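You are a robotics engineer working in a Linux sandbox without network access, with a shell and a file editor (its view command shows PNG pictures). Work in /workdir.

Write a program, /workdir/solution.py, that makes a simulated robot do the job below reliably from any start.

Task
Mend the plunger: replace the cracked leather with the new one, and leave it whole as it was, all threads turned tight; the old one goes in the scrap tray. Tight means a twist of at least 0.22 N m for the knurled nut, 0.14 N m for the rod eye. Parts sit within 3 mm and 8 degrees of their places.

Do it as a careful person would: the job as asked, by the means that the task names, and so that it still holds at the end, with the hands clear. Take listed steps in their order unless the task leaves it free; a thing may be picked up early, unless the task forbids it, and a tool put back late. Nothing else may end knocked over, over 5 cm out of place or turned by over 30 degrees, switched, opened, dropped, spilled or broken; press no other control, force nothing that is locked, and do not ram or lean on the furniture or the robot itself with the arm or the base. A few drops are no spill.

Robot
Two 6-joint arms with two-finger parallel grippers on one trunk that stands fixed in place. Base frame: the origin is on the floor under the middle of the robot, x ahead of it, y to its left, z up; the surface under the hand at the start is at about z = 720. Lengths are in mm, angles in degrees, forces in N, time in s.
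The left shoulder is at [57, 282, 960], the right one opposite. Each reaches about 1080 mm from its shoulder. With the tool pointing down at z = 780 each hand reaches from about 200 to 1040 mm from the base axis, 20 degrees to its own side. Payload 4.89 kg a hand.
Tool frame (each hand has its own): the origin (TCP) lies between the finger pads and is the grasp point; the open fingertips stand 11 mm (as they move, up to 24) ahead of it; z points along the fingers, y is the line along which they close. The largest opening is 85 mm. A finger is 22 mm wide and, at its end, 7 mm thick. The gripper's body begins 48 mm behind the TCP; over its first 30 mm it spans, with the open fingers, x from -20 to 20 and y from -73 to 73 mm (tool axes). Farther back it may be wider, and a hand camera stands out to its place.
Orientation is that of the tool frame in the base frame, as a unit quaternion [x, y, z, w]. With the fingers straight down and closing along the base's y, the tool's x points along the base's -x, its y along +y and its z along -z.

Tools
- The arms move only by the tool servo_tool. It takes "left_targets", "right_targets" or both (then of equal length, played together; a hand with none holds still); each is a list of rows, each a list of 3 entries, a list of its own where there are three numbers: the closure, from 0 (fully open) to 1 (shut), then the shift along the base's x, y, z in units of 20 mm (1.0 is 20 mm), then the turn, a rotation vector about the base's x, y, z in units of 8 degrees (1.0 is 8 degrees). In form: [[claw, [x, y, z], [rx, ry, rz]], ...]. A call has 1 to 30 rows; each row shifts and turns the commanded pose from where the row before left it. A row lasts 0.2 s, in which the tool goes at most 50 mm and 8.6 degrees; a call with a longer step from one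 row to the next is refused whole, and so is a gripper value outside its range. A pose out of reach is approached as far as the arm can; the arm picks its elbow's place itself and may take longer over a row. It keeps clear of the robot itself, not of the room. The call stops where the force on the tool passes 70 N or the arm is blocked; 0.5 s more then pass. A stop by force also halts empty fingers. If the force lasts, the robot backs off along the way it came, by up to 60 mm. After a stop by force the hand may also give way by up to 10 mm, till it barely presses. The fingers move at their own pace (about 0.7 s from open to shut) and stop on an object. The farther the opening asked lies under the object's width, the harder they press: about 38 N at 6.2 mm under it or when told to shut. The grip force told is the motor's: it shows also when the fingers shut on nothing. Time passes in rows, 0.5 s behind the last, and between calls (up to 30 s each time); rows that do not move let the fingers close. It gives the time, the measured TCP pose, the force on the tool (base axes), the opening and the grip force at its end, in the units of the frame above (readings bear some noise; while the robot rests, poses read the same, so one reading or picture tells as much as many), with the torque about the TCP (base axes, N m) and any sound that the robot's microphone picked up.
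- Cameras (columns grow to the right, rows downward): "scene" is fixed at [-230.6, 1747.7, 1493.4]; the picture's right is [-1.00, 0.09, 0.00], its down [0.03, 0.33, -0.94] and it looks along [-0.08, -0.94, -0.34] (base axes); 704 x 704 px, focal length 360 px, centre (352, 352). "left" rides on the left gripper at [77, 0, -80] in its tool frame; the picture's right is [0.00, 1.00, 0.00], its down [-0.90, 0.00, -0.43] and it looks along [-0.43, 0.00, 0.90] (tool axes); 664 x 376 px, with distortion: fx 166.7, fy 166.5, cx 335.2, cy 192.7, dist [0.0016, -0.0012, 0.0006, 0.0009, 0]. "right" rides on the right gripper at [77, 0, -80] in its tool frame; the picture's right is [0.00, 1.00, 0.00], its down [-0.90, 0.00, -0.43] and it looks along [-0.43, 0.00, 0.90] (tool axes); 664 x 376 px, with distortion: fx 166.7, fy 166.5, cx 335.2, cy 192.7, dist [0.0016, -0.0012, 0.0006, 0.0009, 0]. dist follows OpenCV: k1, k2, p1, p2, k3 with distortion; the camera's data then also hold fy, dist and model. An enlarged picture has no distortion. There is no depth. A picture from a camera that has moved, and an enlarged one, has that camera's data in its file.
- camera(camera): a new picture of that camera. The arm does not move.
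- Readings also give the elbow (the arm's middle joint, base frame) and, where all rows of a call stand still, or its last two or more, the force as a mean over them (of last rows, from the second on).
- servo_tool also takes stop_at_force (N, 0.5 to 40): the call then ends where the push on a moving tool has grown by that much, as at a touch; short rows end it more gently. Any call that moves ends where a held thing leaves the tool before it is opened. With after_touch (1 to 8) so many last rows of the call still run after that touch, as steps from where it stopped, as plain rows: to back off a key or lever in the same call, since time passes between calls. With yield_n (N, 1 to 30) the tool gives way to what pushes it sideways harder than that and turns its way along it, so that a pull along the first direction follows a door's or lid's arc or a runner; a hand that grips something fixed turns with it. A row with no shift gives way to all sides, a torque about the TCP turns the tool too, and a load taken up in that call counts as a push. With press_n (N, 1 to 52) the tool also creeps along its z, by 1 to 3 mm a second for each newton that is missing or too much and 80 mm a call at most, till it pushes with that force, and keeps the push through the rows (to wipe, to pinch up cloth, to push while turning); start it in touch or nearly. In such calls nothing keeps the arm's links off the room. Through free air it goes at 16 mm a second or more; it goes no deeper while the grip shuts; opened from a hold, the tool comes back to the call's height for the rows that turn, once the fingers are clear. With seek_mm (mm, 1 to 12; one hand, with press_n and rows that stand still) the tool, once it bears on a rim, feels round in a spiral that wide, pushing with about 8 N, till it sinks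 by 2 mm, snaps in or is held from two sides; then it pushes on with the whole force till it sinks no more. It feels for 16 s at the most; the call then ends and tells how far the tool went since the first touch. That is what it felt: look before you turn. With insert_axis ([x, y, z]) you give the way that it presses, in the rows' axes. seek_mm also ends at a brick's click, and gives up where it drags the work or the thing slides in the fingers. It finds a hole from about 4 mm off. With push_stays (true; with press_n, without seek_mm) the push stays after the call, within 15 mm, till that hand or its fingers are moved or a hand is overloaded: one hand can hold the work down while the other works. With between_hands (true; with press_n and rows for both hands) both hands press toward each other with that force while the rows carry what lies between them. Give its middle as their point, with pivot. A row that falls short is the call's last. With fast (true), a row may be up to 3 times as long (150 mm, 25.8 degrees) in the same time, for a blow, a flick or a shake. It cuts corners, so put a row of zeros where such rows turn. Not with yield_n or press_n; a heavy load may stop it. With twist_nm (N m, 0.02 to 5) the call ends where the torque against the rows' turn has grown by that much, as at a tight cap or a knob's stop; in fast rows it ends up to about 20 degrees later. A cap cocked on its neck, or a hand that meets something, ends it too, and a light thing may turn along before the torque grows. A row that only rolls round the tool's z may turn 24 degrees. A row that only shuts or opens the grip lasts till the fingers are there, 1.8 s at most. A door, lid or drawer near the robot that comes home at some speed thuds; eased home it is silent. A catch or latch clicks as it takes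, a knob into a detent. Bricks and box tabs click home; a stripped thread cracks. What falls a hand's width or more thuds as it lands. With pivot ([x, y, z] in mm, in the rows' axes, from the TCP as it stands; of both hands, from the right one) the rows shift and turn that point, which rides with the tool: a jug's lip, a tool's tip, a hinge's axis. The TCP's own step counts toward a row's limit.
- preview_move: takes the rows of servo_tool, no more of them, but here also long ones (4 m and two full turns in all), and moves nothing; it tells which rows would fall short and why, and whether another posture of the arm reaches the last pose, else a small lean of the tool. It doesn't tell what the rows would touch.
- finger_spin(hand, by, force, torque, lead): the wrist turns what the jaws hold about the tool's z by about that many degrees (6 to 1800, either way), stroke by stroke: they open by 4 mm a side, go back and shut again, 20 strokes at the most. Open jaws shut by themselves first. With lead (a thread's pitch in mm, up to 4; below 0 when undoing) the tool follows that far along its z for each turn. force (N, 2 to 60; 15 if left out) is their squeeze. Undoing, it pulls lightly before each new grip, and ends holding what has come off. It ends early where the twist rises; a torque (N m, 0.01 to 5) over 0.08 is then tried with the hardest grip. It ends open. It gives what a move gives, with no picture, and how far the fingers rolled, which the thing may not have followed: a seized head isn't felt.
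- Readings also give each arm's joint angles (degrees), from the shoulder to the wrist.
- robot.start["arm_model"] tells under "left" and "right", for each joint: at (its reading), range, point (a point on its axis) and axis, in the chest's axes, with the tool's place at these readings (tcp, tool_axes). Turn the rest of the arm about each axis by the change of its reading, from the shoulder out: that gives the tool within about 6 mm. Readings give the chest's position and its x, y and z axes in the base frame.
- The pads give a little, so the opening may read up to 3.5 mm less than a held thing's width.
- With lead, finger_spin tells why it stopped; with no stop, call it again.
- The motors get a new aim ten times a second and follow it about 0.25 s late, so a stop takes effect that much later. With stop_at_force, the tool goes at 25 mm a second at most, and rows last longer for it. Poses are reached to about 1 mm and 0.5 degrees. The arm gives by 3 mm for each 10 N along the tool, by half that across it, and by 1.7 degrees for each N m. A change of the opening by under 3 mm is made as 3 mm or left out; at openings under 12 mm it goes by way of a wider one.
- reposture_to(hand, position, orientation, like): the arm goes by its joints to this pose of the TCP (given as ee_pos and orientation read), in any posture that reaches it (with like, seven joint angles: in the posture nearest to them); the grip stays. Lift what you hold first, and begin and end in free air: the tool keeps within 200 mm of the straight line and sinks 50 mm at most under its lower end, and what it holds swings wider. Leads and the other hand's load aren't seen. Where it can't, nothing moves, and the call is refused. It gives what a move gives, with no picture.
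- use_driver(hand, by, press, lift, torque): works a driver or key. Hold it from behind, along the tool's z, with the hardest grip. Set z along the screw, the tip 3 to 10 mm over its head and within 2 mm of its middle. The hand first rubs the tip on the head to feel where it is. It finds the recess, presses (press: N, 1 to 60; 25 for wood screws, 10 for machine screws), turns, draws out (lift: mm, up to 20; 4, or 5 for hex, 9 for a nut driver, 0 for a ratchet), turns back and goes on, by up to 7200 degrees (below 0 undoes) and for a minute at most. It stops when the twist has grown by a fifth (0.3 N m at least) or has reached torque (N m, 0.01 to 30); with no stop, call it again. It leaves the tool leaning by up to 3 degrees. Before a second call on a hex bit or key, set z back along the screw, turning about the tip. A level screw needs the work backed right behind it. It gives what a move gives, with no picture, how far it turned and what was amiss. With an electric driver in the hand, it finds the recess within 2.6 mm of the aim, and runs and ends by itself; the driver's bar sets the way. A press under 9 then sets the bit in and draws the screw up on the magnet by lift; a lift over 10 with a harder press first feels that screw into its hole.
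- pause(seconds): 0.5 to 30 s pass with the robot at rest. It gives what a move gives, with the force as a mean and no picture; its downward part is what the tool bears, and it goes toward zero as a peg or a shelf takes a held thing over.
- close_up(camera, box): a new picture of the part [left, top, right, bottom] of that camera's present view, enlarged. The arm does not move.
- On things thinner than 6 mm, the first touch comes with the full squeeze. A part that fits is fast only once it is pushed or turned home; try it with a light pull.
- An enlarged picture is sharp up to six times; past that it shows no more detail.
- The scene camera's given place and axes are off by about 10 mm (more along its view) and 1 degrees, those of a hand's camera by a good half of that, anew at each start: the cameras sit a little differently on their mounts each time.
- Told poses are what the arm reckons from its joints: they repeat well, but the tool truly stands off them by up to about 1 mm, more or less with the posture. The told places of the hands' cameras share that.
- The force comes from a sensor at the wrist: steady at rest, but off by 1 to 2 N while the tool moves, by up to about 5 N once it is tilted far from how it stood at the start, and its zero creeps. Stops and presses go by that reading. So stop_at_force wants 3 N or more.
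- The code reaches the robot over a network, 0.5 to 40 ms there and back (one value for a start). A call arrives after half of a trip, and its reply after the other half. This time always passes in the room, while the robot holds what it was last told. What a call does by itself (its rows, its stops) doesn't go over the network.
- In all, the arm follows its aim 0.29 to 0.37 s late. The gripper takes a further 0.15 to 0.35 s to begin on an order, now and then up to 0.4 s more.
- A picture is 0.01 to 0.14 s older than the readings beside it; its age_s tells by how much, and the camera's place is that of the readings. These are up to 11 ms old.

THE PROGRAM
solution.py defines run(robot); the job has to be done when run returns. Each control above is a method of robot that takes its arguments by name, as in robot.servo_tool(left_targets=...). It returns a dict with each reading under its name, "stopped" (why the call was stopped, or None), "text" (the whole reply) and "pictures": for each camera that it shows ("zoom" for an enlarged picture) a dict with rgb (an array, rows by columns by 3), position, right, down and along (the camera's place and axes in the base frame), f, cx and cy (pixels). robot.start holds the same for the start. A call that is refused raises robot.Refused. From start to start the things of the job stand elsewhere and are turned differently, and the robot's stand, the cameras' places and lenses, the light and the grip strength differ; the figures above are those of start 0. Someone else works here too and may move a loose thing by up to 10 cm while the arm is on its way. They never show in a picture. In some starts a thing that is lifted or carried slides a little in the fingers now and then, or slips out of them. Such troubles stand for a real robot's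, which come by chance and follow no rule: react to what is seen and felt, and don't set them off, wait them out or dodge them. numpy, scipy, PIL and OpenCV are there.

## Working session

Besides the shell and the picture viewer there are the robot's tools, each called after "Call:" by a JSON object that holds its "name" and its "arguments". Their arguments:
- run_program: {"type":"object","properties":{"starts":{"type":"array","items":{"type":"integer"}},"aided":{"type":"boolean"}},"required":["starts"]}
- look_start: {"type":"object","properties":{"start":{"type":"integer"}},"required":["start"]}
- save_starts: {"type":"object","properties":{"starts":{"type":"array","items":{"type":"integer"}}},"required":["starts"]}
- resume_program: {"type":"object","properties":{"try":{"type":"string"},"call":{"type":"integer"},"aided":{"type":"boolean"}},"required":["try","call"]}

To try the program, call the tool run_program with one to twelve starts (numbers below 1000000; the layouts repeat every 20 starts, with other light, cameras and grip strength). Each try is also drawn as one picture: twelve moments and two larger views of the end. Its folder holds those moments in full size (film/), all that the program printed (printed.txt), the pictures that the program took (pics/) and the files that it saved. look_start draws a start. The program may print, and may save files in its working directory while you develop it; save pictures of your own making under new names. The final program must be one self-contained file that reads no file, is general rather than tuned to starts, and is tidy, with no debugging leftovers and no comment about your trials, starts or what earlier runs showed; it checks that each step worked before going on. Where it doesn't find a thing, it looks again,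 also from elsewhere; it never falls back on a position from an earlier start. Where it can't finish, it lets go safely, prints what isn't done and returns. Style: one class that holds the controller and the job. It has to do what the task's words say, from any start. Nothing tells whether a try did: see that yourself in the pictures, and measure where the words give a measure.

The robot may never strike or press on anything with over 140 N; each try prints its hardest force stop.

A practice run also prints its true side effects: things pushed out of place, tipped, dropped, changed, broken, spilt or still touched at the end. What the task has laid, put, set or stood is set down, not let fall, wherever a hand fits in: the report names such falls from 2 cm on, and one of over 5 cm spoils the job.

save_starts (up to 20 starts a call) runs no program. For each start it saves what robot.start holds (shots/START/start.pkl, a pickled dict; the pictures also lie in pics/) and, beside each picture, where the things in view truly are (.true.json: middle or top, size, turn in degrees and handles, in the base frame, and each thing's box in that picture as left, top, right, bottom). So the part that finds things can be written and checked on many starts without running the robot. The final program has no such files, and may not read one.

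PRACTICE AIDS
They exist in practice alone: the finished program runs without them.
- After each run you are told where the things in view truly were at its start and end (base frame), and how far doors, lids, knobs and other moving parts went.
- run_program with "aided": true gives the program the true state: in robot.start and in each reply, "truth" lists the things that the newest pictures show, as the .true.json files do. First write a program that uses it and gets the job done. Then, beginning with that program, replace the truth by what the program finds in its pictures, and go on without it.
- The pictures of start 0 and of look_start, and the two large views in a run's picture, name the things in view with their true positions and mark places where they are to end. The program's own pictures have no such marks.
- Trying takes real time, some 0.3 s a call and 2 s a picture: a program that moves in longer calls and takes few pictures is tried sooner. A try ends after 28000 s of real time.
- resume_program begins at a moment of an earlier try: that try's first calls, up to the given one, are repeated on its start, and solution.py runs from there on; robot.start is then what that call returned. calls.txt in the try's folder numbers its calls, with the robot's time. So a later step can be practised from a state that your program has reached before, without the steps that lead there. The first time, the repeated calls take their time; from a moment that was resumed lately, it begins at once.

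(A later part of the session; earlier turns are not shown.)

```bash
cd /workdir && wc -l dev/p*.py && cat dev/p1_geometry.py
```

```text
  281 dev/p1_geometry.py
  219 dev/p2_vision.py
  843 dev/p3_job.py
 1343 total
"""Mend the pump plunger: take it apart, change its leather and screw it together again.

Things are found by their colour and placed by fitting their outlines to enlarged pictures.
A hand's pose is [x, y, z, bearing, tilt]: the fingers always close along a level line, and a
tilt above zero puts the camera on top. Lengths are in mm, angles in degrees.
A step that goes wrong raises InterruptedError and is begun again with a fresh look;
RuntimeError ends the job.
"""
from itertools import chain, islice, product
from types import SimpleNamespace

import cv2
import numpy as np
from scipy.spatial import cKDTree
from scipy.spatial.transform import Rotation

AHEAD, LEFT, UP = np.eye(3)


def turn(axis, degrees):
    """Rotation matrix about a unit axis."""
    return Rotation.from_rotvec(np.multiply(axis, degrees), degrees=True).as_matrix()


def unit(v):
    return v / (np.linalg.norm(v, axis=-1, keepdims=True) + 1e-9)


def apart(a, b):
    """Distance as seen from above."""
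    return np.linalg.norm(a[..., :2] - b[..., :2], axis=-1)


def heading(v):
    return np.degrees(np.arctan2(v[1], v[0]))


def slant(axes):
    """How far the z of these axes leans from the vertical."""
    return np.degrees(np.arccos(np.clip(axes[2, 2], -1, 1)))


def squared(axes):
    """These axes stood straight up, or on their head, if they nearly are."""
    if abs(off_multiple(slant(axes), 180)) > 12:
        return axes
    return turn(UP, heading(axes[:, 0])) @ turn(AHEAD, 180 * (axes[2, 2] < 0))


def off_multiple(value, period):
    """By how much a value lies over the nearest multiple of period."""
    return (value + period / 2) % period - period / 2


def grid(*ranges):
    return np.stack(np.meshgrid(*ranges, indexing="ij"), -1).astype(float)


# ---------------------------------------------------------------- shapes

def lathe(outline, axes=np.eye(3), origin=(0, 0, 0)):
    """A turned piece, from its outline of (radius, height), listed anticlockwise from the foot."""
    outline = np.array(outline, float)
    low = outline[:, 1].min() - 1
    cells = np.round((outline - [0, low]) * 4).astype(np.int32)
    section = cv2.fillPoly(np.zeros(cells.max(0)[::-1] + 5, np.uint8), [cells], 1)
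    section = cv2.erode(section, np.ones((3, 3), np.uint8)) > 0

    def ring(r, z, density):
        a = np.linspace(0, 2 * np.pi, int(density * (10 + r)), endpoint=False) + z
        return np.c_[r * np.cos(a), r * np.sin(a), np.full_like(a, z)]

    rims = np.vstack([ring(r, z, 1.6) for r, z in outline if r > 1])
    skin = np.vstack([ring(*point, 1.0) for p, q in zip(outline, outline[1:])
                      for point in np.linspace(p, q, int(np.linalg.norm(q - p) / 4) + 1, endpoint=False)])
    flanks = np.array([[*point, (q[0] - p[0]) / (q[1] - p[1])]
                       for p, q in zip(outline, outline[1:]) if q[1] - p[1] > 3
                       for point in np.linspace(p, q, int((q[1] - p[1]) / 2) + 2)[1:-1]])

    def edges(eye):
        eye = (eye - origin) @ axes
        r, z, slope = flanks.T
        reach = (r + slope * (eye[2] - z)) / max(np.hypot(*eye[:2]), 1e-6)
        r, z, slope, reach = (np.tile(v[np.abs(reach) < 1], 2) for v in (r, z, slope, reach))
        a = np.arctan2(eye[1], eye[0]) + np.arccos(reach) * np.repeat([1, -1], len(r) // 2)
        sides = np.c_[r * np.cos(a), r * np.sin(a), z]
        along = np.c_[slope * np.cos(a), slope * np.sin(a), np.ones_like(a)]
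        return np.vstack([rims, sides]) @ axes.T + origin, unit(np.vstack([np.cross(UP, rims), along])) @ axes.T

    def contains(p):
        p = (p - origin) @ axes
        column = np.minimum(np.hypot(p[..., 0], p[..., 1]) * 4 + 0.5, section.shape[1] - 1)
        row = np.clip((p[..., 2] - low) * 4 + 0.5, 0, section.shape[0] - 1)
        return section[row.astype(int), column.astype(int)]

    return SimpleNamespace(edges=edges, contains=contains, skin=skin @ axes.T + origin)


def tube(outer, inner, low, high, **frame):
    """A ring with bevelled outer edges."""
    return lathe([(inner, low), (outer - 1, low), (outer, low + 1),
                  (outer, high - 1), (outer - 1, high), (inner, high)], **frame)


def block(length, width, outline):
    """An oblong piece on z = 0, from its outline of (inset, height), listed from the foot inward."""
    half = np.array([length / 2, width / 2])
    outline = np.array(outline, float)
    points, tangents = [], []
    for inset, z in outline:
        for k, side in ((0, -1), (0, 1), (1, -1), (1, 1)):
            run = np.arange(10 - half[k], half[k] - 9, 4.0)
            line = np.full((len(run), 3), z)
            line[:, k], line[:, 1 - k] = run, side * (half[1 - k] - inset)
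            points.append(line)
            tangents.append(np.tile(np.eye(3)[k], (len(run), 1)))
    points, tangents = np.vstack(points), np.vstack(tangents)
    face = grid(*(np.linspace(-h, h, 22) for h in half - outline[-1, 0]), outline[-1:, 1]).reshape(-1, 3)

    def contains(p):
        inset = (half - np.abs(p[..., :2])).min(-1)
        top = np.minimum(*(np.interp(inset + step, *outline.T) for step in (-0.3, 0.3)))
        return (inset > 0.3) & (p[..., 2] < top - 0.3)

    return SimpleNamespace(edges=lambda eye: (points, tangents), contains=contains, skin=np.vstack([points, face]))


def kind(pieces, colour, spread, seat=0.0, grip=2.0, squeeze=85, period=0, pitch=0.0, twist=0.0, sided=False,
         fallen=()):
    """What is known of a thing, with its foot at the origin.

    colour, spread: its tone less that of the bench. seat: its foot's height on the stand.
    grip: the fingertips' height over its foot. squeeze: how far under its width the fingers are sent.
    period: the turn after which it looks the same (0 if round). pitch, twist: of its thread.
    sided: whether its top and foot must not be changed over. fallen: other ways to lie, each with its period.
    """
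    skin = np.vstack([piece.skin for piece in pieces])
    height = skin[:, 2].max()
    return SimpleNamespace(
        pieces=pieces, skin=skin, colour=np.array(colour), spread=np.array(spread), height=height,
        size=np.linalg.norm(skin - UP * height / 2, axis=1).max(), seat=seat, grip=grip, squeeze=squeeze,
        period=period, pitch=pitch, twist=twist, sided=sided, fallen=fallen)


EYE, WEIGHT, DISC, NUT, FOLLOWER = "rod eye", "valve weight", "valve disc", "knurled nut", "follower ring"
OLD, NEW, STAND, TRAY = "cracked leather", "new leather", "plunger stand", "scrap tray"
CUP = [lathe([(7.5, 0), (26, 0), (28.4, 4), (29, 20), (26, 20), (25, 6), (23.5, 4), (7.5, 4)])]
ROD_OUTLINE = [(0, 49), (21.5, 49), (21.5, 55), (6, 55), (6, 102), (5, 103), (5, 151.5), (2.8, 154), (0, 154)]
RING_FALLEN = [(turn(LEFT, 90), 180)]
CUP_FALLEN = [(turn(LEFT, 90), 360), (turn(LEFT, 180), 0)]
EYE_FALLEN = [(turn(LEFT, 102), 360), (turn(AHEAD, 83), 360)]
KINDS = {
    EYE: kind([tube(13, 5.5, 0, 20), tube(17, 7.5, -6, 6, axes=turn(LEFT, 90), origin=34 * UP)],
              (-0.65, -0.27, -0.2), (0.55, 0.13, 0.15),
              seat=142, grip=23, period=180, pitch=1.5, twist=0.14, sided=True, fallen=EYE_FALLEN),
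    WEIGHT: kind([tube(16, 6.6, 0, 18)], (-1.7, -0.06, -0.29), (0.5, 0.18, 0.18), seat=115, fallen=RING_FALLEN),
    DISC: kind([tube(22, 6.6, 0, 12)], (-0.65, 0.52, -0.21), (0.6, 0.2, 0.18),
               seat=103, squeeze=3.5, fallen=RING_FALLEN),
    NUT: kind([tube(17.5, 7.7, 0, 14)], (-0.25, -0.1, -0.24), (0.6, 0.11, 0.14),
              seat=89, pitch=2.0, twist=0.22, fallen=RING_FALLEN),
    FOLLOWER: kind([tube(23, 7.5, 0, 30)], (-0.3, 0.03, 0.35), (0.55, 0.12, 0.17),
                   seat=59, grip=17.5, fallen=RING_FALLEN),
    OLD: kind(CUP, (-1.5, -0.08, -0.25), (0.55, 0.18, 0.18), seat=55, squeeze=9, fallen=CUP_FALLEN),
    NEW: kind(CUP, (-0.45, 0.17, 0.23), (0.4, 0.09, 0.14), seat=55, squeeze=9, sided=True, fallen=CUP_FALLEN),
    STAND: kind([block(110, 130, [(0, 0), (0.01, 21), (3, 24)]), lathe([(0, 24), (17, 24), (15, 46), (0, 46)]),
                 lathe(ROD_OUTLINE)], (-0.45, -0.31, -0.24), (0.5, 0.13, 0.15), period=180),
    TRAY: kind([block(140, 120, [(0, 0), (0.01, 25), (3, 25), (3.01, 4)])], (0.25, -0.22, -0.33), (0.5, 0.12, 0.15),
               period=180),
}


def body(name, place, axes=np.eye(3)):
    return SimpleNamespace(name=name, kind=KINDS[name], place=np.array(place, float), axes=np.array(axes))


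def surface(thing):
    return thing.kind.skin @ thing.axes.T + thing.place


def middle(thing):
    return thing.place + thing.axes[:, 2] * thing.kind.height / 2


def lowest(thing):
    return surface(thing)[:, 2].min()


def laid(name, axes, spot):
    """A body that rests with its middle over a spot."""
    thing = body(name, spot, axes)
    thing.place += spot - [*middle(thing)[:2], lowest(thing)]
    return thing


def move_rigidly(group, shift, rotation):
    """Shift some bodies as one, and turn them about the foot of the first."""
    pivot = group[0].place
    for thing in group:
        thing.place, thing.axes = pivot + shift + rotation @ (thing.place - pivot), rotation @ thing.axes


# ---------------------------------------------------------------- arms

def frames(poses):
    """The tool's axes at these poses."""
    return Rotation.from_euler("ZY", poses[..., 3:5], degrees=True).as_matrix() * [-1, 1, -1]


def fingertip(opening):
    """How far the fingertips stand ahead of the TCP."""
    return np.sqrt(57 ** 2 - max(opening / 2 - 5, 0) ** 2) - 33


def hand_boxes(narrow, wide):
    """Boxes round one half of a hand that opens from narrow to wide: two corners, and the room wanted."""
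    tip = fingertip(narrow)
    return [((-11, narrow / 2, tip - 38), (11, wide / 2 + 8, tip), 7),
            ((-14, narrow / 2, -48), (14, wide / 2 + 30, tip - 32), 12),
            ((-20, 0, -78), (20, 73, -48), 12),
            ((-40, 0, -150), (40, 42, -78), 18),
            ((40, 0, -115), (95, 25, -70), 18)]


def box_gaps(points, low, high):
    """For each set of points, the least distance to a box; below zero inside it."""
    out = np.maximum(np.float32(low) - points, points - np.float32(high))
    return (np.linalg.norm(np.maximum(out, 0), axis=-1) + np.minimum(out.max(-1), 0)).min(-1)


def box_corners(low, high):
    return grid(*zip(low, high)).reshape(-1, 3)


def make_arm(side, start):
    """An arm's chain of joints in the base frame, and its camera's place on the tool."""
    model, picture = start["arm_model"][side], start["pictures"][side]
    chest, chest_axes = np.array(start["chest position"]), np.array(start["chest axes"])
    used = [k for k, (low, high) in enumerate(model["range"]) if high > low]
    tool = Rotation.from_quat(start[side + "_orientation"]).as_matrix()
    camera = make_view(picture, np.zeros(6))
    return SimpleNamespace(
        side=side, at=np.array(model["at"])[used], range=np.array(model["range"])[used],
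        points=np.array(model["point"])[used] @ chest_axes + chest, axes=np.array(model["axis"])[used] @ chest_axes,
        tcp=np.array(model["tcp"]) @ chest_axes + chest, tool=tool, claw=0.0, mount=camera.mount, rod=None,
        lens=camera.lens, shape=camera.shape, camera_axes=tool.T @ camera.told_axes,
        camera_place=(camera.told_eye - start[side + "_ee_pos"]) @ tool, wood=None, troubles=[])


def bearing_of(arm, joints):
    """The bearing, with its whole turns, that the first and last joint give a hand that points down."""
    return heading(arm.tool[:, 1]) - 90 + (np.array(joints)[[0, -1]] - arm.at[[0, -1]]) @ arm.axes[[0, -1], 2]


def postures(arm, poses):
    """For each pose: degrees left to the nearest joint's end, and points from the elbow to the hand."""
    count, goal_axes = len(poses), frames(poses)
    change = np.zeros((count, 6))
    swing = heading((poses[:, :3] - arm.points[0]).T) - heading(arm.tcp - arm.points[0])
    change[:, 0] = swing * arm.axes[0, 2]
    change[:, 5] = (poses[:, 3] - bearing_of(arm, arm.at) - swing) * arm.axes[5, 2]
    for _ in range(12):
        rotation, shift, axes, points = np.tile(np.eye(3), (count, 1, 1)), np.zeros((count, 3)), [], []
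        for k in range(6):
            axes.append(rotation @ arm.axes[k])
            points.append(rotation @ arm.points[k] + shift)
            joint = turn(axes[k], change[:, k:k + 1])
            rotation, shift = joint @ rotation, np.einsum("nij,nj->ni", joint, shift - points[k]) + points[k]
        tcp, axes, points = rotation @ arm.tcp + shift, np.stack(axes, 1), np.stack(points, 1)
        twist = Rotation.from_matrix(goal_axes @ (rotation @ arm.tool).transpose(0, 2, 1)).as_rotvec()
        miss = np.c_[poses[:, :3] - tcp, 200 * twist]
        slopes = np.concatenate([np.cross(axes, tcp[:, None] - points), 200 * axes], axis=2)
        step = np.linalg.solve(slopes @ slopes.transpose(0, 2, 1) + 30 * np.eye(6), slopes @ miss[..., None])
        change += np.clip(np.degrees(step[..., 0]), -20, 20)
    spare = np.minimum(arm.at + change - arm.range[:, 0], arm.range[:, 1] - arm.at - change)
    spare[:, 2] -= 12
    spare = np.where(np.linalg.norm(miss, axis=1) < 1, spare.min(1), -1)
    wrist = tcp + goal_axes[:, :, 2] * ((arm.points[4] - arm.tcp) @ arm.tool[:, 2])
    bends = [points[:, 2], points[:, 3], points[:, 4], wrist, points[:, 5]]
    links = [np.linspace(p, q, n, axis=1)[:, 1:] for p, q, n in zip(bends, bends[1:], (9, 4, 3, 3))]
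    return spare, np.concatenate(links, axis=1)
```

```bash
cd /workdir && cat dev/p2_vision.py
```

```text
# ---------------------------------------------------------------- pictures

SLIDING = np.diag([8.0, 8, 0, 0, 0, 0.2])
ON_ROD = np.diag([0.4, 0.4, 6, 0.003, 0.003, 0.2])
LOOSE = np.diag([8.0, 8, 4, 0.15, 0.15, 0.2])
MOUNT_PLAY = (6, 6, 6, 0.012, 0.012, 0.012)


def make_view(picture, mount):
    """A picture without distortion; mount is the camera's shift and turn from where it is told to be."""
    lens = np.array([[picture["f"], 0, picture["cx"]], [0, picture.get("fy", picture["f"]), picture["cy"]], [0, 0, 1.0]])
    rgb = picture["rgb"].astype(np.float32)
    if picture.get("dist") is not None:
        maps = cv2.initUndistortRectifyMap(lens, np.array(picture["dist"], float), None, lens, rgb.shape[1::-1], cv2.CV_32F)
        rgb = cv2.remap(rgb, *maps, cv2.INTER_LINEAR, borderMode=cv2.BORDER_REPLICATE)
    log = cv2.GaussianBlur(np.log(rgb + 12), (0, 0), 0.8)
    axes = np.column_stack([picture["right"], picture["down"], picture["along"]])
    return SimpleNamespace(
        log=log, tone=np.dstack([log.mean(2), log[..., 0] - log[..., 1], log[..., 1] - log[..., 2]]),
        hidden=np.zeros(rgb.shape[:2], np.uint8), shape=rgb.shape[:2], lens=lens, mount=mount,
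        told_axes=Rotation.from_matrix(axes).as_matrix(), told_eye=np.array(picture["position"], float))


def camera_pose(view):
    return (view.told_eye + view.told_axes @ view.mount[:3],
            view.told_axes @ Rotation.from_rotvec(view.mount[3:]).as_matrix())


def project(view, points):
    eye, axes = camera_pose(view)
    seen = (points - eye) @ axes @ view.lens.T
    return np.clip(np.where(seen[..., 2:] > 1, seen[..., :2] / np.maximum(seen[..., 2:], 1), -1e4), -1e4, 1e4)


def pixels_per_mm(view, place):
    eye, axes = camera_pose(view)
    return view.lens[0, 0] / max((place - eye) @ axes[:, 2], 20)


def sample(image, pixels):
    """The image's values at a table of pixels."""
    pixels = pixels.astype(np.float32)
    return cv2.remap(image, pixels[..., 0], pixels[..., 1], cv2.INTER_LINEAR, borderMode=cv2.BORDER_REPLICATE)


def hide(view, points):
    """Mark what lies behind the hull of these points."""
    cv2.fillConvexPoly(view.hidden, cv2.convexHull(project(view, points).astype(np.int32)), 1)


def shown(view, pixels):
    """Which pixels lie in the picture and not behind the hand."""
    inner = np.clip(pixels, 3, np.array(view.shape[::-1]) - 5)
    return np.all(inner == pixels, axis=-1) & (view.hidden[inner[..., 1].astype(int), inner[..., 0].astype(int)] == 0)


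def seen_from_above(view, points):
    eye = camera_pose(view)[0]
    return eye[2] - points[..., 2] > 0.6 * apart(points, eye) + 40


def in_sight(view, points, things):
    free = shown(view, project(view, points))
    rays = unit(camera_pose(view)[0] - points)
    for thing in things:
        way = middle(thing) - points
        near = free & (np.linalg.norm(np.cross(way, rays), axis=1) < thing.kind.size)
        steps = points[near, None] + rays[near, None] * np.geomspace(0.8, 130, 36)[:, None]
        steps = (steps - thing.place) @ thing.axes
        free[near] = ~np.any([piece.contains(steps) for piece in thing.kind.pieces], axis=(0, 2))
    return free


def visible_edges(view, group, others):
    """Points on the rims and outlines of some bodies that the view shows, and the edges' directions."""
    eye, points, tangents = camera_pose(view)[0], [], []
    for thing in group:
        for piece in thing.kind.pieces:
            rim, along = piece.edges((eye - thing.place) @ thing.axes)
            points.append(rim @ thing.axes.T + thing.place)
            tangents.append(along @ thing.axes.T)
    points, tangents = np.vstack(points), np.vstack(tangents)
    free = in_sight(view, points, [*group, *others])
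    return points[free], tangents[free]


def best_shift(view, scale, pixels, normals, reach):
    """The shift in pixels, of up to reach mm, at which an outline lies best on the picture's edges."""
    shrink = min(1.0, 1.0 / scale)
    small = cv2.resize(view.log, None, fx=shrink, fy=shrink, interpolation=cv2.INTER_AREA)
    small = cv2.GaussianBlur(small, (0, 0), 0.7)
    gx, gy = (cv2.Sobel(small, cv2.CV_32F, *way, scale=1 / 8) for way in ((1, 0), (0, 1)))
    strength = (gx * gx + gy * gy).sum(2) + 0.07 ** 2
    field = np.dstack([(gx * gx - gy * gy).sum(2), 2 * (gx * gy).sum(2)]) / strength[..., None]
    span = np.arange(-np.ceil(reach * scale * shrink), np.ceil(reach * scale * shrink) + 1)
    shifts = grid(span, span).reshape(-1, 2)
    met = sample(field, (pixels + 0.5) * shrink - 0.5 + shifts[:, None])
    doubled = np.c_[normals[:, 0] ** 2 - normals[:, 1] ** 2, 2 * normals[:, 0] * normals[:, 1]]
    return shifts[np.argmax((met * doubled).sum((1, 2)))] / shrink


def nearest_edges(view, pixels, normals, reach):
    """For each point, how far along its normal the likeliest edge lies, and how clear it is."""
    steps = np.linspace(-1.5 * reach - 2, 1.5 * reach + 2, 41)
    pitch = steps[1] - steps[0]
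    line = pixels[:, None] + normals[:, None] * steps[:, None]
    aside = normals[:, None, ::-1] * [1.5, -1.5]
    profile = sum(sample(view.log, line + k * aside) for k in (-1, 0, 1)) / 3
    rise = np.linalg.norm(profile[:, 2:] - profile[:, :-2], axis=2) / (2 * pitch)
    left, mid, right = rise[:, :-2], rise[:, 1:-1], rise[:, 2:]
    offset = steps[2:-2] + pitch * 0.5 * (left - right) / np.minimum(left - 2 * mid + right, -1e-9)
    clear = np.where((mid > left) & (mid >= right), mid ** 2 / (mid ** 2 + 0.04 ** 2), 0)
    best = np.argmax(np.sqrt(clear * mid) * np.exp(-0.5 * (steps[2:-2] / reach) ** 2), axis=1)
    rows = np.arange(len(best))
    clear = clear[rows, best]
    return np.where(clear > 0, offset[rows, best], 0), clear


def fit(views, group, freedom, reach, others=(), mount_play=np.zeros(6)):
    """Move some bodies as one till their edges lie on those of the pictures; give the share that do.

    The share is never more than that in the last picture.
    freedom: columns of (shift, turn) that they may make, each as long as is likely.
    mount_play: the same for the camera on its mount, which is then corrected in place.
    """
    basis = np.zeros((12, freedom.shape[1] + 6))
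    basis[:6, :-6], basis[6:, -6:] = freedom, np.diag(mount_play)
    moved, lead = np.zeros(basis.shape[1]), group[0]
    for step, radius in enumerate((2.0, 2.0, 1.5, 1.0, 0.7, 0.5, 0.4, 0.4)):
        if step in (0, 1, 4):
            outlines = [visible_edges(view, group, others) for view in views]
            inward = np.linalg.inv(lead.axes).T
            outlines = [((points - lead.place) @ inward, along @ inward) for points, along in outlines]
        rows, misses, weights, hits = [], [], [], []
        for view, (points, along) in zip(views, outlines):
            if len(points) < 30:
                continue
            points, scale = points @ lead.axes.T + lead.place, pixels_per_mm(view, middle(lead))
            pixels = project(view, points)
            normals = unit(project(view, points + 0.1 * along @ lead.axes.T) - pixels)[:, ::-1] * [1, -1]
            shift = best_shift(view, scale, pixels, normals, reach) if step == 0 else np.zeros(2)
            offset, clear = nearest_edges(view, pixels + shift, normals, max(radius * scale, 1.2))
            eye, axes = camera_pose(view)
            seen = (points - eye) @ axes
            slope = np.c_[normals, -(normals * seen[:, :2]).sum(1) / seen[:, 2]] * view.lens[0, 0] / seen[:, 2:]
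            pull = slope @ axes.T
            rows.append(np.c_[pull, np.cross(points - lead.place, pull), -slope, np.cross(slope, seen)] / scale)
            misses.append((offset + normals @ shift) / scale)
            weights.append(clear)
            hits.append(clear * np.exp(-0.5 * (offset / max(0.4 * scale, 1.0)) ** 2))
        if not rows:
            return 0.0
        rows, misses, clear = np.vstack(rows) @ basis, np.concatenate(misses), np.concatenate(weights)
        weights = clear
        for _ in range(5):
            change = np.linalg.solve(rows.T @ (rows * weights[:, None]) + np.eye(len(moved)),
                                     rows.T @ (misses * weights) - moved)
            weights = clear / (1 + ((misses - rows @ change) / (0.5 * radius)) ** 2)
        moved += change
        change = basis @ change
        move_rigidly(group, change[:3], Rotation.from_rotvec(change[3:6]).as_matrix())
        views[0].mount += change[6:]
    return float(min(np.concatenate(hits).mean(), hits[-1].mean()))


def likeness(tones, name):
    """How well these tones, less the bench's, suit a thing: from 0 to 1."""
    return np.exp(-0.5 * (((tones - KINDS[name].colour) / KINDS[name].spread) ** 2).sum(-1))


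def colour_match(view, thing, others, wood):
    """How well the picture's colour suits a thing where it should show, be it in shade or glare."""
    points = surface(thing)
    points = points[in_sight(view, points, [thing, *others])]
    if len(points) < 20:
        return 0.0
    pixels = project(view, points)
    pixels += 0.1 * (pixels.mean(0) - pixels)
    tone = np.median(sample(view.tone, pixels[None])[0], axis=0) - wood
    tone[0] = (tone[0] + thing.kind.colour[0]) / 2
    return float(likeness(tone, thing.name))


def wood_tone(view, bench):
    """The tone of the bench top in a picture from above."""
    pixels = project(view, bench)
    tones = sample(view.tone, pixels)[shown(view, pixels) & (np.abs(bench[..., 1]) < 400)]
    warm = (np.abs(tones[:, 1] - 0.33) < 0.2) & (np.abs(tones[:, 2] - 0.5) < 0.24)
    return np.median(tones[warm] if warm.sum() > 50 else view.tone.reshape(-1, 3), axis=0)


def bare_wood(view, wood):
    """1 where a picture shows a patch of wood, else 0. Paper in the shade has its hue, but is darker."""
    tone = cv2.blur(view.tone, (5, 5)) - wood
    like = np.all(np.abs(tone - [0, 0, 0.02]) < [0.8, 0.14, 0.19], axis=2) & (tone @ [1, 3, 1.5] > -0.42)
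    return cv2.morphologyEx(like.astype(np.uint8), cv2.MORPH_OPEN, np.ones((9, 9), np.uint8))


def coloured_spots(view, name, wood, plane, odds, others):
    """Yield the likeliest places of a thing in a level grid of points, by a patch of its colour and size.

    odds: how likely each point is beforehand. others: known things, whose colour counts for little.
    """
    pitch, pixels = plane[1, 0, 0] - plane[0, 0, 0], project(view, plane)
    tones = sample(view.tone, pixels) - wood
    unlike_wood = 1 - np.exp(-0.5 * ((tones / [1.0, 0.06, 0.09]) ** 2).sum(-1))
    like = likeness(tones, name) * unlike_wood * shown(view, pixels)
    known = SimpleNamespace(**{**vars(view), "hidden": view.hidden.copy()})
    for thing in others:
        for piece in thing.kind.pieces:
            hide(known, 1.08 * piece.skin @ thing.axes.T + thing.place)
    like *= np.where(shown(known, pixels), 1, 0.2)
    radius = min(KINDS[name].size, 60) / pitch
    score = (cv2.GaussianBlur(like, (0, 0), 0.6 * radius) - cv2.GaussianBlur(like, (0, 0), 1.8 * radius)) * odds
    while score.max() > 0.005:
        spot = plane.reshape(-1, 3)[score.argmax()]
        score[apart(plane, spot) < 2 * radius * pitch] = 0
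        yield spot
```

```bash
cd /workdir && sed -n 1,480p dev/p3_job.py
```

```text
# ---------------------------------------------------------------- the job

BENCH_HEIGHT, BOARD_HEIGHT = 720.0, 10.0
ABOVE_LEATHER = (FOLLOWER, NUT, DISC, WEIGHT, EYE)
THREAD_TURNS = 6
BENCH, ROD = "bench", "rod"
REST = {"left": np.array([430.0, 330, 1150, 0, 0]), "right": np.array([430.0, -330, 1150, 0, 0])}
SPACE_RANGES = np.arange(272, 1092, 4), np.arange(-728, 732, 4), BENCH_HEIGHT + np.arange(-8, 292, 4)
TILTS = (0, 17, -17, 35, -35, 48, -44, 58, 68)
JAW_PLAY = 14
BLOCKED = 50.0
FAIR_FIT, GOOD_FIT = 0.45, 0.62


class PlungerJob:
    """The controller of both arms, which work in turn, and the steps of the job."""

    def __init__(self, robot):
        self.robot, self.state = robot, robot.start
        self.arms = [make_arm(side, robot.start) for side in ("right", "left")]
        self.bench = BENCH_HEIGHT
        self.things, self.tight = {}, set()
        self.hold = self.board = self.ring_heading = None
        self.zero = np.zeros(6)
        self.taken = np.zeros((0, 3))
        self.space = grid(*(steps[2::5] for steps in SPACE_RANGES))
        self.empty = np.zeros(self.space.shape[:3], bool)
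        for arm in self.arms:
            self.arm = arm
            self.note_empty(self.masked(make_view(robot.start["pictures"][arm.side], arm.mount)))

    # ------------------------------------------------------------ readings and moves

    def read(self, name):
        return np.array(self.state[f"{self.arm.side}_{name}"], float)

    def tool_axes(self):
        return Rotation.from_quat(self.read("orientation")).as_matrix()

    def pose(self):
        axes = self.tool_axes()
        rough = bearing_of(self.arm, self.read("joint angles"))
        bearing = rough + off_multiple(heading(axes[:, 1]) - 90 - rough, 360)
        return np.r_[self.read("ee_pos"), bearing, np.degrees(np.arctan2(axes[2, 0], -axes[2, 2]))]

    def load(self):
        """Force and torque on the tool, less what was read before the last grip."""
        return np.r_[self.read("ft_force"), self.read("moment")] - self.zero

    def room(self, way):
        """How far the wrist can still roll: anticlockwise from above if way is 1, clockwise if -1."""
        roll = self.read("joint angles")[-1] * np.sign(self.arm.axes[5, 2])
        return np.abs(self.arm.range[5]).min() - 7 - way * roll

    def gripping(self, width):
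        """Whether the fingers press on something of about this width."""
        return self.read("finger_force") > 2 and -7.5 < self.read("opening") - width < 5

    def send(self, steps, **options):
        """Play steps of (shift, turn) and tell whether they were stopped. A held part is kept track of."""
        rows = [[self.arm.claw, (step[:3] / 20).tolist(), (step[3:] / 8).tolist()] for step in np.array(steps, float)]
        for first in range(0, len(rows), 30):
            self.state = self.robot.servo_tool(**{self.arm.side + "_targets": rows[first:first + 30]}, **options)
            if self.hold:
                hold, thing = self.hold, self.things[self.hold.name]
                thing.place, thing.axes = self.read("ee_pos") + self.tool_axes() @ hold.place, self.tool_axes() @ hold.axes
                if not self.gripping(hold.width):
                    self.hold = None
                    raise InterruptedError(f"the {hold.name} slipped out of the fingers")
            if self.state["stopped"]:
                return True
        return False

    def glide(self, goal, exact=False, retreat=True):
        """Go straight to a pose through free air, and back again if the way is barred."""
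        start = self.pose()
        change = goal - start
        count = int(max(np.linalg.norm(change[:3]) / (28 if self.hold else 45), np.linalg.norm(change[3:]) / 8)) + 1
        path = np.linspace(start, goal, count + 1)
        axes = np.concatenate([[self.tool_axes()], frames(path[1:])])
        turns = Rotation.from_matrix(axes[1:] @ axes[:-1].transpose(0, 2, 1)).as_rotvec(degrees=True)
        stopped = self.send(np.c_[np.diff(path[:, :3], axis=0), turns])
        miss = np.abs(self.pose() - goal).max()
        if stopped or miss > 6:
            self.arm.troubles.append(goal)
            if retreat:
                self.glide(start, retreat=False)
            raise InterruptedError(f"the {self.arm.side} hand did not get where it was sent")
        if exact and miss > 0.6:
            self.glide(goal)

    def travel(self, goal):
        """Go to a pose straight, or else by the least detour upward and toward the trunk that is clear."""
        start, ways = self.pose(), []
        narrow, wide = sorted([self.read("opening"), self.hold.width if self.hold else 85 * (1 - self.arm.claw)])
        for up, inward in sorted(product(range(0, 391, 30), (0, 100)), key=lambda way: way[0] + 2.5 * way[1]):
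            corners = np.array([start, start, goal, goal])
            corners[1:3, 2] = np.maximum(corners[1:3, 2], min(start[2], goal[2]) + up)
            corners[1:3, 0] -= inward
            legs = zip(corners, corners[1:])
            path = np.vstack([np.linspace(p, q, int(np.abs(q - p).max() / 12) + 1) for p, q in legs])
            costs = self.crowding(self.arm, path, narrow, wide, carried=self.hold, margin=2)
            away = np.minimum(np.abs(path - start).max(1), np.abs(path - goal).max(1))
            ways.append((np.max(costs[away > 20], initial=0), up + 2.5 * inward, corners))
            if ways[-1][0] < 0.2:
                break
        crowded, _, corners = min(ways, key=lambda way: way[0] + 0.002 * way[1])
        if crowded >= BLOCKED:
            raise InterruptedError(f"the {self.arm.side} hand has no free way")
        for corner in corners[1:]:
            if np.abs(corner - self.pose()).max() > 2:
                self.glide(corner)

    def sink(self, depth, beyond=0.0, tight_at=np.inf, force=3.5):
        """Go down by feel, slowly at the end and where it is tight; tell whether something was touched."""
        marks, end = [0.0], max(depth, 0) + beyond
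        while marks[-1] < end:
            marks.append(marks[-1] + (1.5 if depth - marks[-1] < 9 else 2 if abs(tight_at - marks[-1]) < 9 else 5))
        steps = np.diff(np.minimum(marks, end))
        return self.send([[0, 0, -step, 0, 0, 0] for step in steps], stop_at_force=force)

    def rise(self, height):
        """Go up by feel."""
        count = int(height / 5) + 1
        if height > 1 and self.send([[0, 0, height / count, 0, 0, 0]] * count, stop_at_force=12):
            raise InterruptedError("something holds the hand down")

    def roll(self, degrees, lead=0.0, pace=23.5, still=0, **options):
        """Turn about the vertical, rising by lead for each turn anticlockwise; tell whether it was stopped."""
        count = int(abs(degrees) / pace) + 1
        step = np.array([0, 0, lead / 360, 0, 0, 1]) * degrees / count
        return self.send([step] * count + [np.zeros(6)] * still, **options)

    def open_to(self, opening):
        self.hold, self.arm.claw = None, float(np.clip(1 - opening / 85, 0, 1))
        self.send([np.zeros(6)])

    def grip(self, thing, width):
        """Shut the fingers on a thing that lies between them; on a soft one less hard, as it squashes."""
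        self.zero += self.load()
        self.open_to(width - thing.kind.squeeze)
        if not self.gripping(width):
            self.open_to(width + JAW_PLAY)
            raise InterruptedError(f"the fingers missed the {thing.name}")
        self.hold = self.in_tool(thing, self.read("ee_pos"), self.tool_axes(), width)
        self.hold.place[1] -= middle(self.hold)[1]

    @staticmethod
    def in_tool(thing, tcp, axes, width):
        """A thing as a hand in this pose holds it."""
        hold = body(thing.name, (thing.place - tcp) @ axes, axes.T @ thing.axes)
        hold.width = width
        return hold

    def use(self, arm):
        """Make this the working arm, with the other at rest and the plunger measured by its camera."""
        if arm is not self.arm:
            self.travel(REST[self.arm.side])
            self.arm = arm
            if arm.rod is not None:
                self.adopt(arm.rod)
        if arm.rod is None:
            self.calibrate()

    # ------------------------------------------------------------ room to move

    def obstacles(self, arm, skip):
        """Points on known things, on whatever else stands on the bench, and on the resting arm."""
        solid = np.logical_and.accumulate(~self.empty, axis=2)
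        front_edge = int(np.median(self.empty[:, :, 0].argmax(0)))
        solid[:front_edge + 3] = False
        for thing in self.things.values():
            solid[apart(self.space[:, :, 0], thing.place) < thing.kind.size + 25] = False
        inner = np.all([np.roll(solid, step, axis) for step in (-1, 1) for axis in range(3)], axis=0)
        points = [self.space[solid & ~inner & (self.space[..., 2] > self.bench + 10)], self.taken]
        points += [surface(thing) for thing in self.others(skip)]
        if self.board is not None:
            top = grid(*[np.arange(-70, 71, 7)] * 2, [0]).reshape(-1, 3)
            points.append(self.board + top[np.linalg.norm(top, axis=1) < 72])
        other = self.arms[arm is self.arms[0]]
        rest = REST[other.side]
        spine = np.vstack([postures(other, rest[None])[1][0], rest[:3] + np.outer([30, 80], UP)])
        points.append((spine[:, None] + 65 * unit(grid(*[(-1, 0, 1)] * 3).reshape(-1, 3))).reshape(-1, 3))
        return np.vstack(points)

    def crowding(self, arm, poses, narrow, wide, skip=None, carried=None, margin=1):
        """For each pose: 0 with room all round, more near things or past trouble, BLOCKED or more if it is barred."""
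        tree = cKDTree(self.obstacles(arm, carried.name if carried else skip))
        spare, links = postures(arm, poses)
        boxes, costs = hand_boxes(narrow, wide), np.full(len(poses), np.inf)
        wanted = margin * np.array([room for _, _, room in boxes] + [25, 12])
        off_trunk = (poses[:, 0] > 310) & np.all((apart(links, np.zeros(2)) > 270) | (links[..., 2] > 1100), axis=1)
        for k in np.flatnonzero((spare > 4) & off_trunk):
            tcp, axes = poses[k, :3], frames(poses[k])
            near = np.vstack([tree.data[tree.query_ball_point(tcp - 50 * axes[:, 2], 150)] - tcp, [[0, 0, 999]]]) @ axes
            folded = np.c_[near[:, 0], np.abs(near[:, 1]), near[:, 2]]
            gaps = [min(box_gaps(folded, low, high), (box_corners(low, high) @ axes[2]).min() + tcp[2] - self.bench)
                    for low, high, _ in boxes]
            gaps += [tree.query(links[k], distance_upper_bound=100)[0].min() - 50, np.inf]
            if carried:
                skin = carried.kind.skin
                gaps[-1] = box_gaps((near - carried.place) @ carried.axes, skin.min(0), skin.max(0))
            costs[k] = (np.maximum(1 - np.array(gaps) / wanted, 0) ** 2).sum() + BLOCKED * (min(gaps) < 0.3)
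        for pose in arm.troubles:
            costs += 1.5 * np.all(np.abs(poses - pose) < (40, 40, 80, 20, 8), axis=1)
        return costs + 0.3 * np.maximum(1 - spare / 20, 0) ** 2

    def free_spot(self, name):
        """A place on the bench near the stand, with room round it."""
        stand = self.things[STAND].place
        spots = stand + grid(np.arange(-280, 41, 20), np.arange(-280, 281, 20), [0]).reshape(-1, 3)
        points = self.obstacles(self.arm, name)
        room = cKDTree(points[points[:, 2] < self.bench + 200, :2]).query(spots[:, :2])[0]
        return spots[np.argmin(apart(spots, stand) + 0.4 * spots[:, 0] + 8 * np.maximum(85 - room, 0))]

    # ------------------------------------------------------------ seeing

    def masked(self, view):
        """Mark the fingers and what they hold in a view."""
        tcp, axes, opening = self.read("ee_pos"), self.tool_axes(), float(self.read("opening"))
        for (low, high, _), ahead in zip(hand_boxes(opening, opening), (2, 4, 18)):
            corners = box_corners(np.subtract(low, 2), np.add(high, (2, 2, ahead)))
            for side in (-1, 1):
                hide(view, corners * [1, side, 1] @ axes.T + tcp)
        if self.hold:
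            hide(view, surface(self.things[self.hold.name]))
        return view

    def note_empty(self, view):
        """Take the bench's tone from a view. Where wood shows, the space before it is empty."""
        self.arm.wood = wood_tone(view, self.space[:, :, 0])
        pixels = project(view, self.space.reshape(-1, self.space.shape[2], 3))
        wood = (sample(bare_wood(view, self.arm.wood), pixels) > 0) & shown(view, pixels)
        self.empty |= wood.reshape(self.empty.shape) & seen_from_above(view, self.space)

    def overview(self):
        side = self.arm.side
        view = self.masked(make_view(self.robot.camera(camera=side)["pictures"][side], self.arm.mount))
        self.note_empty(view)
        return view

    def close_up(self, group, margin):
        """An enlarged picture of some bodies, or None if they are not in view."""
        arm, axes = self.arm, self.tool_axes()
        camera = SimpleNamespace(told_eye=self.read("ee_pos") + axes @ arm.camera_place, told_axes=axes @ arm.camera_axes,
                                 lens=arm.lens, mount=arm.mount)
        pixels = project(camera, np.vstack([surface(thing) for thing in group]))
        size, centre = np.array(arm.shape[::-1]), np.median(pixels, axis=0)
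        if np.any(centre < 5) or np.any(centre > size - 5):
            return None
        margin *= pixels_per_mm(camera, middle(group[0]))
        box = np.clip([pixels.min(0) - margin, pixels.max(0) + margin], 0, size)
        reply = self.robot.close_up(camera=arm.side, box=[int(edge) for edge in box.ravel()])
        return make_view(reply["pictures"]["zoom"], arm.mount)

    def look_at(self, target, elevation, distance, bearing):
        """Aim the camera at a point from about this bearing; tell whether it could be brought there."""
        poses = grid([0], [0], [0], bearing + np.arange(-180, 181, 20), [elevation - 65]).reshape(-1, 5)
        poses[:, :3] = target - frames(poses) @ (self.arm.camera_place + distance * self.arm.camera_axes[:, 2])
        costs = self.crowding(self.arm, poses, 85, 85) + 0.01 * np.abs(poses[:, 3] - bearing)
        if costs.min() >= BLOCKED:
            return False
        self.arm.claw = 0.0
        try:
            self.travel(poses[costs.argmin()])
        except InterruptedError:
            return False
        return True

    def around_rod(self, thing, within=6.0):
        stand = self.things.get(STAND)
        return (stand is not None and thing.kind.seat > 0 and apart(thing.place, stand.place) < within
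                and thing.place[2] > stand.place[2] + 45)

    def lies_on(self, name, place):
        """Whether a place is over the stand's base or the tray."""
        thing = self.things.get(name)
        return thing is not None and np.all(np.abs((place - thing.place) @ thing.axes)[:2] < thing.kind.skin.max(0)[:2])

    def resting(self, name, spot, ways):
        """A thing at a spot in each of these attitudes, on whatever may be under it there."""
        floors = [self.bench]
        if KINDS[name].seat:
            floors = [self.bench + 24 * self.lies_on(STAND, spot) + 4 * self.lies_on(TRAY, spot)]
        if name == NEW or self.board is not None and apart(spot, self.board) < 70:
            floors.append(self.bench + BOARD_HEIGHT)
        return [laid(name, axes, np.r_[spot[:2], floor]) for floor in floors for axes in ways]

    def others(self, name):
        return [thing for thing in self.things.values() if thing.name != name]

    def match(self, views, guess, reach):
        """Fit a guess to the views and tell how well it suits them."""
        others = self.others(guess.name)
        if self.around_rod(guess):
            share = fit(views, [guess], ON_ROD, reach, others) * self.around_rod(guess, 5.0)
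        else:
            share = fit(views, [guess], SLIDING, reach, others)
            if guess.kind.seat and 0.25 < share < GOOD_FIT:
                leaning = body(guess.name, guess.place, guess.axes)
                better = fit(views, [leaning], LOOSE, 4, others) - 0.15
                if better > share and lowest(leaning) > self.bench - 4:
                    guess.place, guess.axes, share = leaning.place, leaning.axes, better
        return share * (colour_match(views[-1], guess, others, self.arm.wood) > 0.02)

    def best_guess(self, guesses, reach, earlier=()):
        """Photograph the place of some guesses and give the one that suits it, if any does."""
        view = self.close_up(guesses, reach + 4)
        if view is None:
            return None
        views = [*earlier, self.masked(view)]
        for guess in guesses:
            guess.view, guess.score = view, self.match(views, guess, reach) - 0.06 * (slant(guess.axes) > 12)
        best = max(guesses, key=lambda guess: guess.score)
        return best if best.score > FAIR_FIT else None

    @staticmethod
    def attitudes(name):
        """The ways in which a thing may have come to rest."""
        part = KINDS[name]
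        ways = [turn(UP, yaw) for yaw in range(0, part.period or 1, 20)]
        return ways + [turn(UP, yaw) @ fallen for fallen, period in part.fallen for yaw in range(0, period or 1, 24)]

    def see_again(self, name):
        """Look for a thing at its last place, or anywhere along the rod, from where the hand is."""
        known, part = self.things.get(name), KINDS[name]
        if known and self.around_rod(known, 70):
            self.check_stand()
            heights = np.arange(part.seat, KINDS[STAND].height, THREAD_TURNS * part.pitch or 12)
            ways = [turn(UP, heading(known.axes[:, 0]) + yaw) for yaw in range(0, part.period or 1, 30)]
            stand = self.things[STAND].place
            return self.best_guess([body(name, stand + UP * z, axes) for z in heights for axes in ways], 7)
        if known and lowest(known) < self.bench + 40:
            found = self.best_guess(self.resting(name, middle(known), [squared(known.axes)]), 10)
            if found and found.score > GOOD_FIT and apart(middle(found), middle(known)) < 6:
                return found
        return None

    def search(self, name, ruled_out=()):
        """Look for a thing by its colour on the bench in view, first near its last place; give the best match."""
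        view, best = self.overview(), None
        plane = grid(*SPACE_RANGES[:2], [self.bench + min(KINDS[name].height / 2, 20)])[:, :, 0]
        bench = cv2.morphologyEx(np.uint8(self.empty[:, :, 0]), cv2.MORPH_CLOSE, np.ones((9, 9)))
        odds = np.kron(bench, np.ones((5, 5))) * seen_from_above(view, plane)
        if name in self.things:
            odds /= 1 + (apart(plane, self.things[name].place) / 200) ** 2
        for place in ruled_out:
            odds[apart(plane, place) < 30] = 0
        for spot in islice(coloured_spots(view, name, self.arm.wood, plane, odds, self.others(name)), 4):
            found = self.best_guess(self.resting(name, spot, self.attitudes(name)), 20)
            if found and (best is None or found.score > best.score):
                best = found
            if best and best.score > GOOD_FIT:
                break
        return best

    def confirm(self, found):
        """Look at a newly found part from near by, as one picture can deceive."""
        if not found.kind.seat:
            return found
        aside = 90 if apart(self.pose(), found.place) < 150 else 0
        if not self.look_at(middle(found), 60, 240, off_multiple(self.pose()[3] + aside, 180)):
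            return None
        self.overview()
        guesses = self.resting(found.name, middle(found), [found.axes, *self.attitudes(found.name)])
        return self.best_guess(guesses, 12, [found.view])

    def adopt(self, found):
        """Take a thing's place as known. What is on the rod goes with the stand."""
        if found.name == STAND and STAND in self.things:
            group = self.plunger()
            return move_rigidly(group, found.place - group[0].place, found.axes @ group[0].axes.T)
        if self.around_rod(found):
            seat = self.things[STAND].place + UP * found.kind.seat
            found.place = seat if found.place[2] < seat[2] + 4 else np.r_[seat[:2], found.place[2]]
            found.axes = turn(UP, heading(found.axes[:, 0]))
        if found.name == NEW and abs(lowest(found) - self.bench - BOARD_HEIGHT) < 3:
            self.board = np.r_[found.place[:2], self.bench + BOARD_HEIGHT]
        self.things[found.name] = found

    def plunger(self):
        held = self.hold and self.things[self.hold.name]
        return [self.things[STAND]] + [thing for thing in self.things.values() if self.around_rod(thing) and thing is not held]

    def viewpoints(self, name):
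        """Bring the camera to one view after another: of a thing's last place, then of the whole bench."""
        known, views = self.things.get(name), []
        if known and self.around_rod(known, 70):
            target = self.things[STAND].place + 95 * UP
            views += [(target, 42, 250, bearing) for bearing in (0, 100, -100)]
        if known:
            target = np.r_[known.place[:2], self.bench]
            views += [(target, 60, 260, 0), (target, 70, 440, 0), (target, 60, 300, 120), (target, 60, 300, -120)]
        else:
            yield
        views += [(np.array([x, y, self.bench]), 70, 440, 0) for y in (0, -280, 280) for x in (720, 520)]
        for view in views:
            if self.look_at(*view):
                yield

    def find(self, name):
        """Look for a thing till it is seen, with the other hand too."""
        found = name in self.things and not self.around_rod(self.things[name], 70) and self.see_again(name)
        if found:
            return self.adopt(found)
        for arm in sorted(self.arms, key=lambda arm: arm is not self.arm):
            if arm is not self.arm and STAND in self.things:
                self.use(arm)
            ruled_out = []
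            for _ in self.viewpoints(name):
                found = self.see_again(name)
                if not found and (seen := self.search(name, ruled_out)):
                    ruled_out.append(middle(seen))
                    found = self.confirm(seen)
                if found:
                    return self.adopt(found)
        raise RuntimeError(f"the {name} is nowhere to be seen")

    def calibrate(self):
        """Find the plunger's place and the camera's seat on the hand together, from several sides."""
        group, views = self.plunger(), []
        for view in ((68, 330, 0), (60, 240, 110), (85, 260, -110), (42, 250, 0)):
            if self.look_at(group[0].place + 95 * UP, *view):
                self.overview()
                views.append(self.masked(self.close_up(group, 20)))
        for reach in (20, 3):
            share = fit(views, group, np.diag([20, 20, 10, 0, 0, 0.1]), reach, mount_play=MOUNT_PLAY)
        if len(views) < 3 or share < FAIR_FIT:
            self.arm.mount[:] = 0
            raise InterruptedError("the plunger could not be measured")
        if abs(group[0].place[2] - self.bench) < 4:
            move_rigidly(group, UP * (self.bench - group[0].place[2]), np.eye(3))
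            fit(views, group, SLIDING, 3, mount_play=MOUNT_PLAY)
        self.bench = group[0].place[2]
        self.arm.rod = body(STAND, group[0].place, group[0].axes)

    def check_stand(self):
        """Make sure that the stand is still where it was measured."""
        found = self.see_again(STAND) or self.search(STAND)
        if found and found.score > GOOD_FIT and apart(found.place, self.things[STAND].place) > 3.5:
            self.adopt(found)
            for arm in self.arms:
                arm.rod = None

    def check_tray(self):
        """See where the tray is now."""
        found = self.see_again(TRAY) or self.search(TRAY)
        if not found:
            raise InterruptedError("the tray is not where it was seen")
        self.adopt(found)

    # ------------------------------------------------------------ choosing grips

    @staticmethod
    def grasp(thing, bearing, tilt):
        """The pose that grips a thing at this bearing and tilt, and the width between the fingers."""
        part, foot, axis = thing.kind, thing.place, thing.axes[:, 2]
        axes = frames(np.array([0, 0, 0, bearing, tilt]))
        if axis @ axes[:, 2] > 0:
            foot, axis = foot + axis * part.height, -axis
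        across, _, along = axis @ axes
        if along > -0.3 or part.period and axis @ thing.axes[:, 2] < 0:
            tips = middle(thing) + 8 * axes[:, 2]
        else:
            aside = 7 * np.clip(2 * across, -1, 1)
            tips = foot + axis * (part.grip + (11 - abs(aside)) * abs(across)) + aside * axes[:, 0]
        tips[2] = max(tips[2], lowest(thing) + 2 + 11 * abs(axes[2, 0]))
        x, y, z = ((surface(thing) - tips) @ axes).T
        between = y[(np.abs(x) < 12) & (z < 1)]
        width = np.ptp(between) if len(between) else 0
        return np.r_[tips - fingertip(width) * axes[:, 2], bearing, tilt], width

    def descent(self, arm, poses, top, width, name):
        """The worst crowding for a hand that comes down from a height to each of these poses."""
        above = np.c_[poses[:, :2], np.broadcast_to(top, len(poses)), poses[:, 3:]]
        return self.crowding(arm, np.vstack([poses, above]), width, width + JAW_PLAY, name).reshape(2, -1).max(0)

    def clear_height(self, place):
        """The height that fingertips or a carried part must keep at a place to be clear of all parts."""
```

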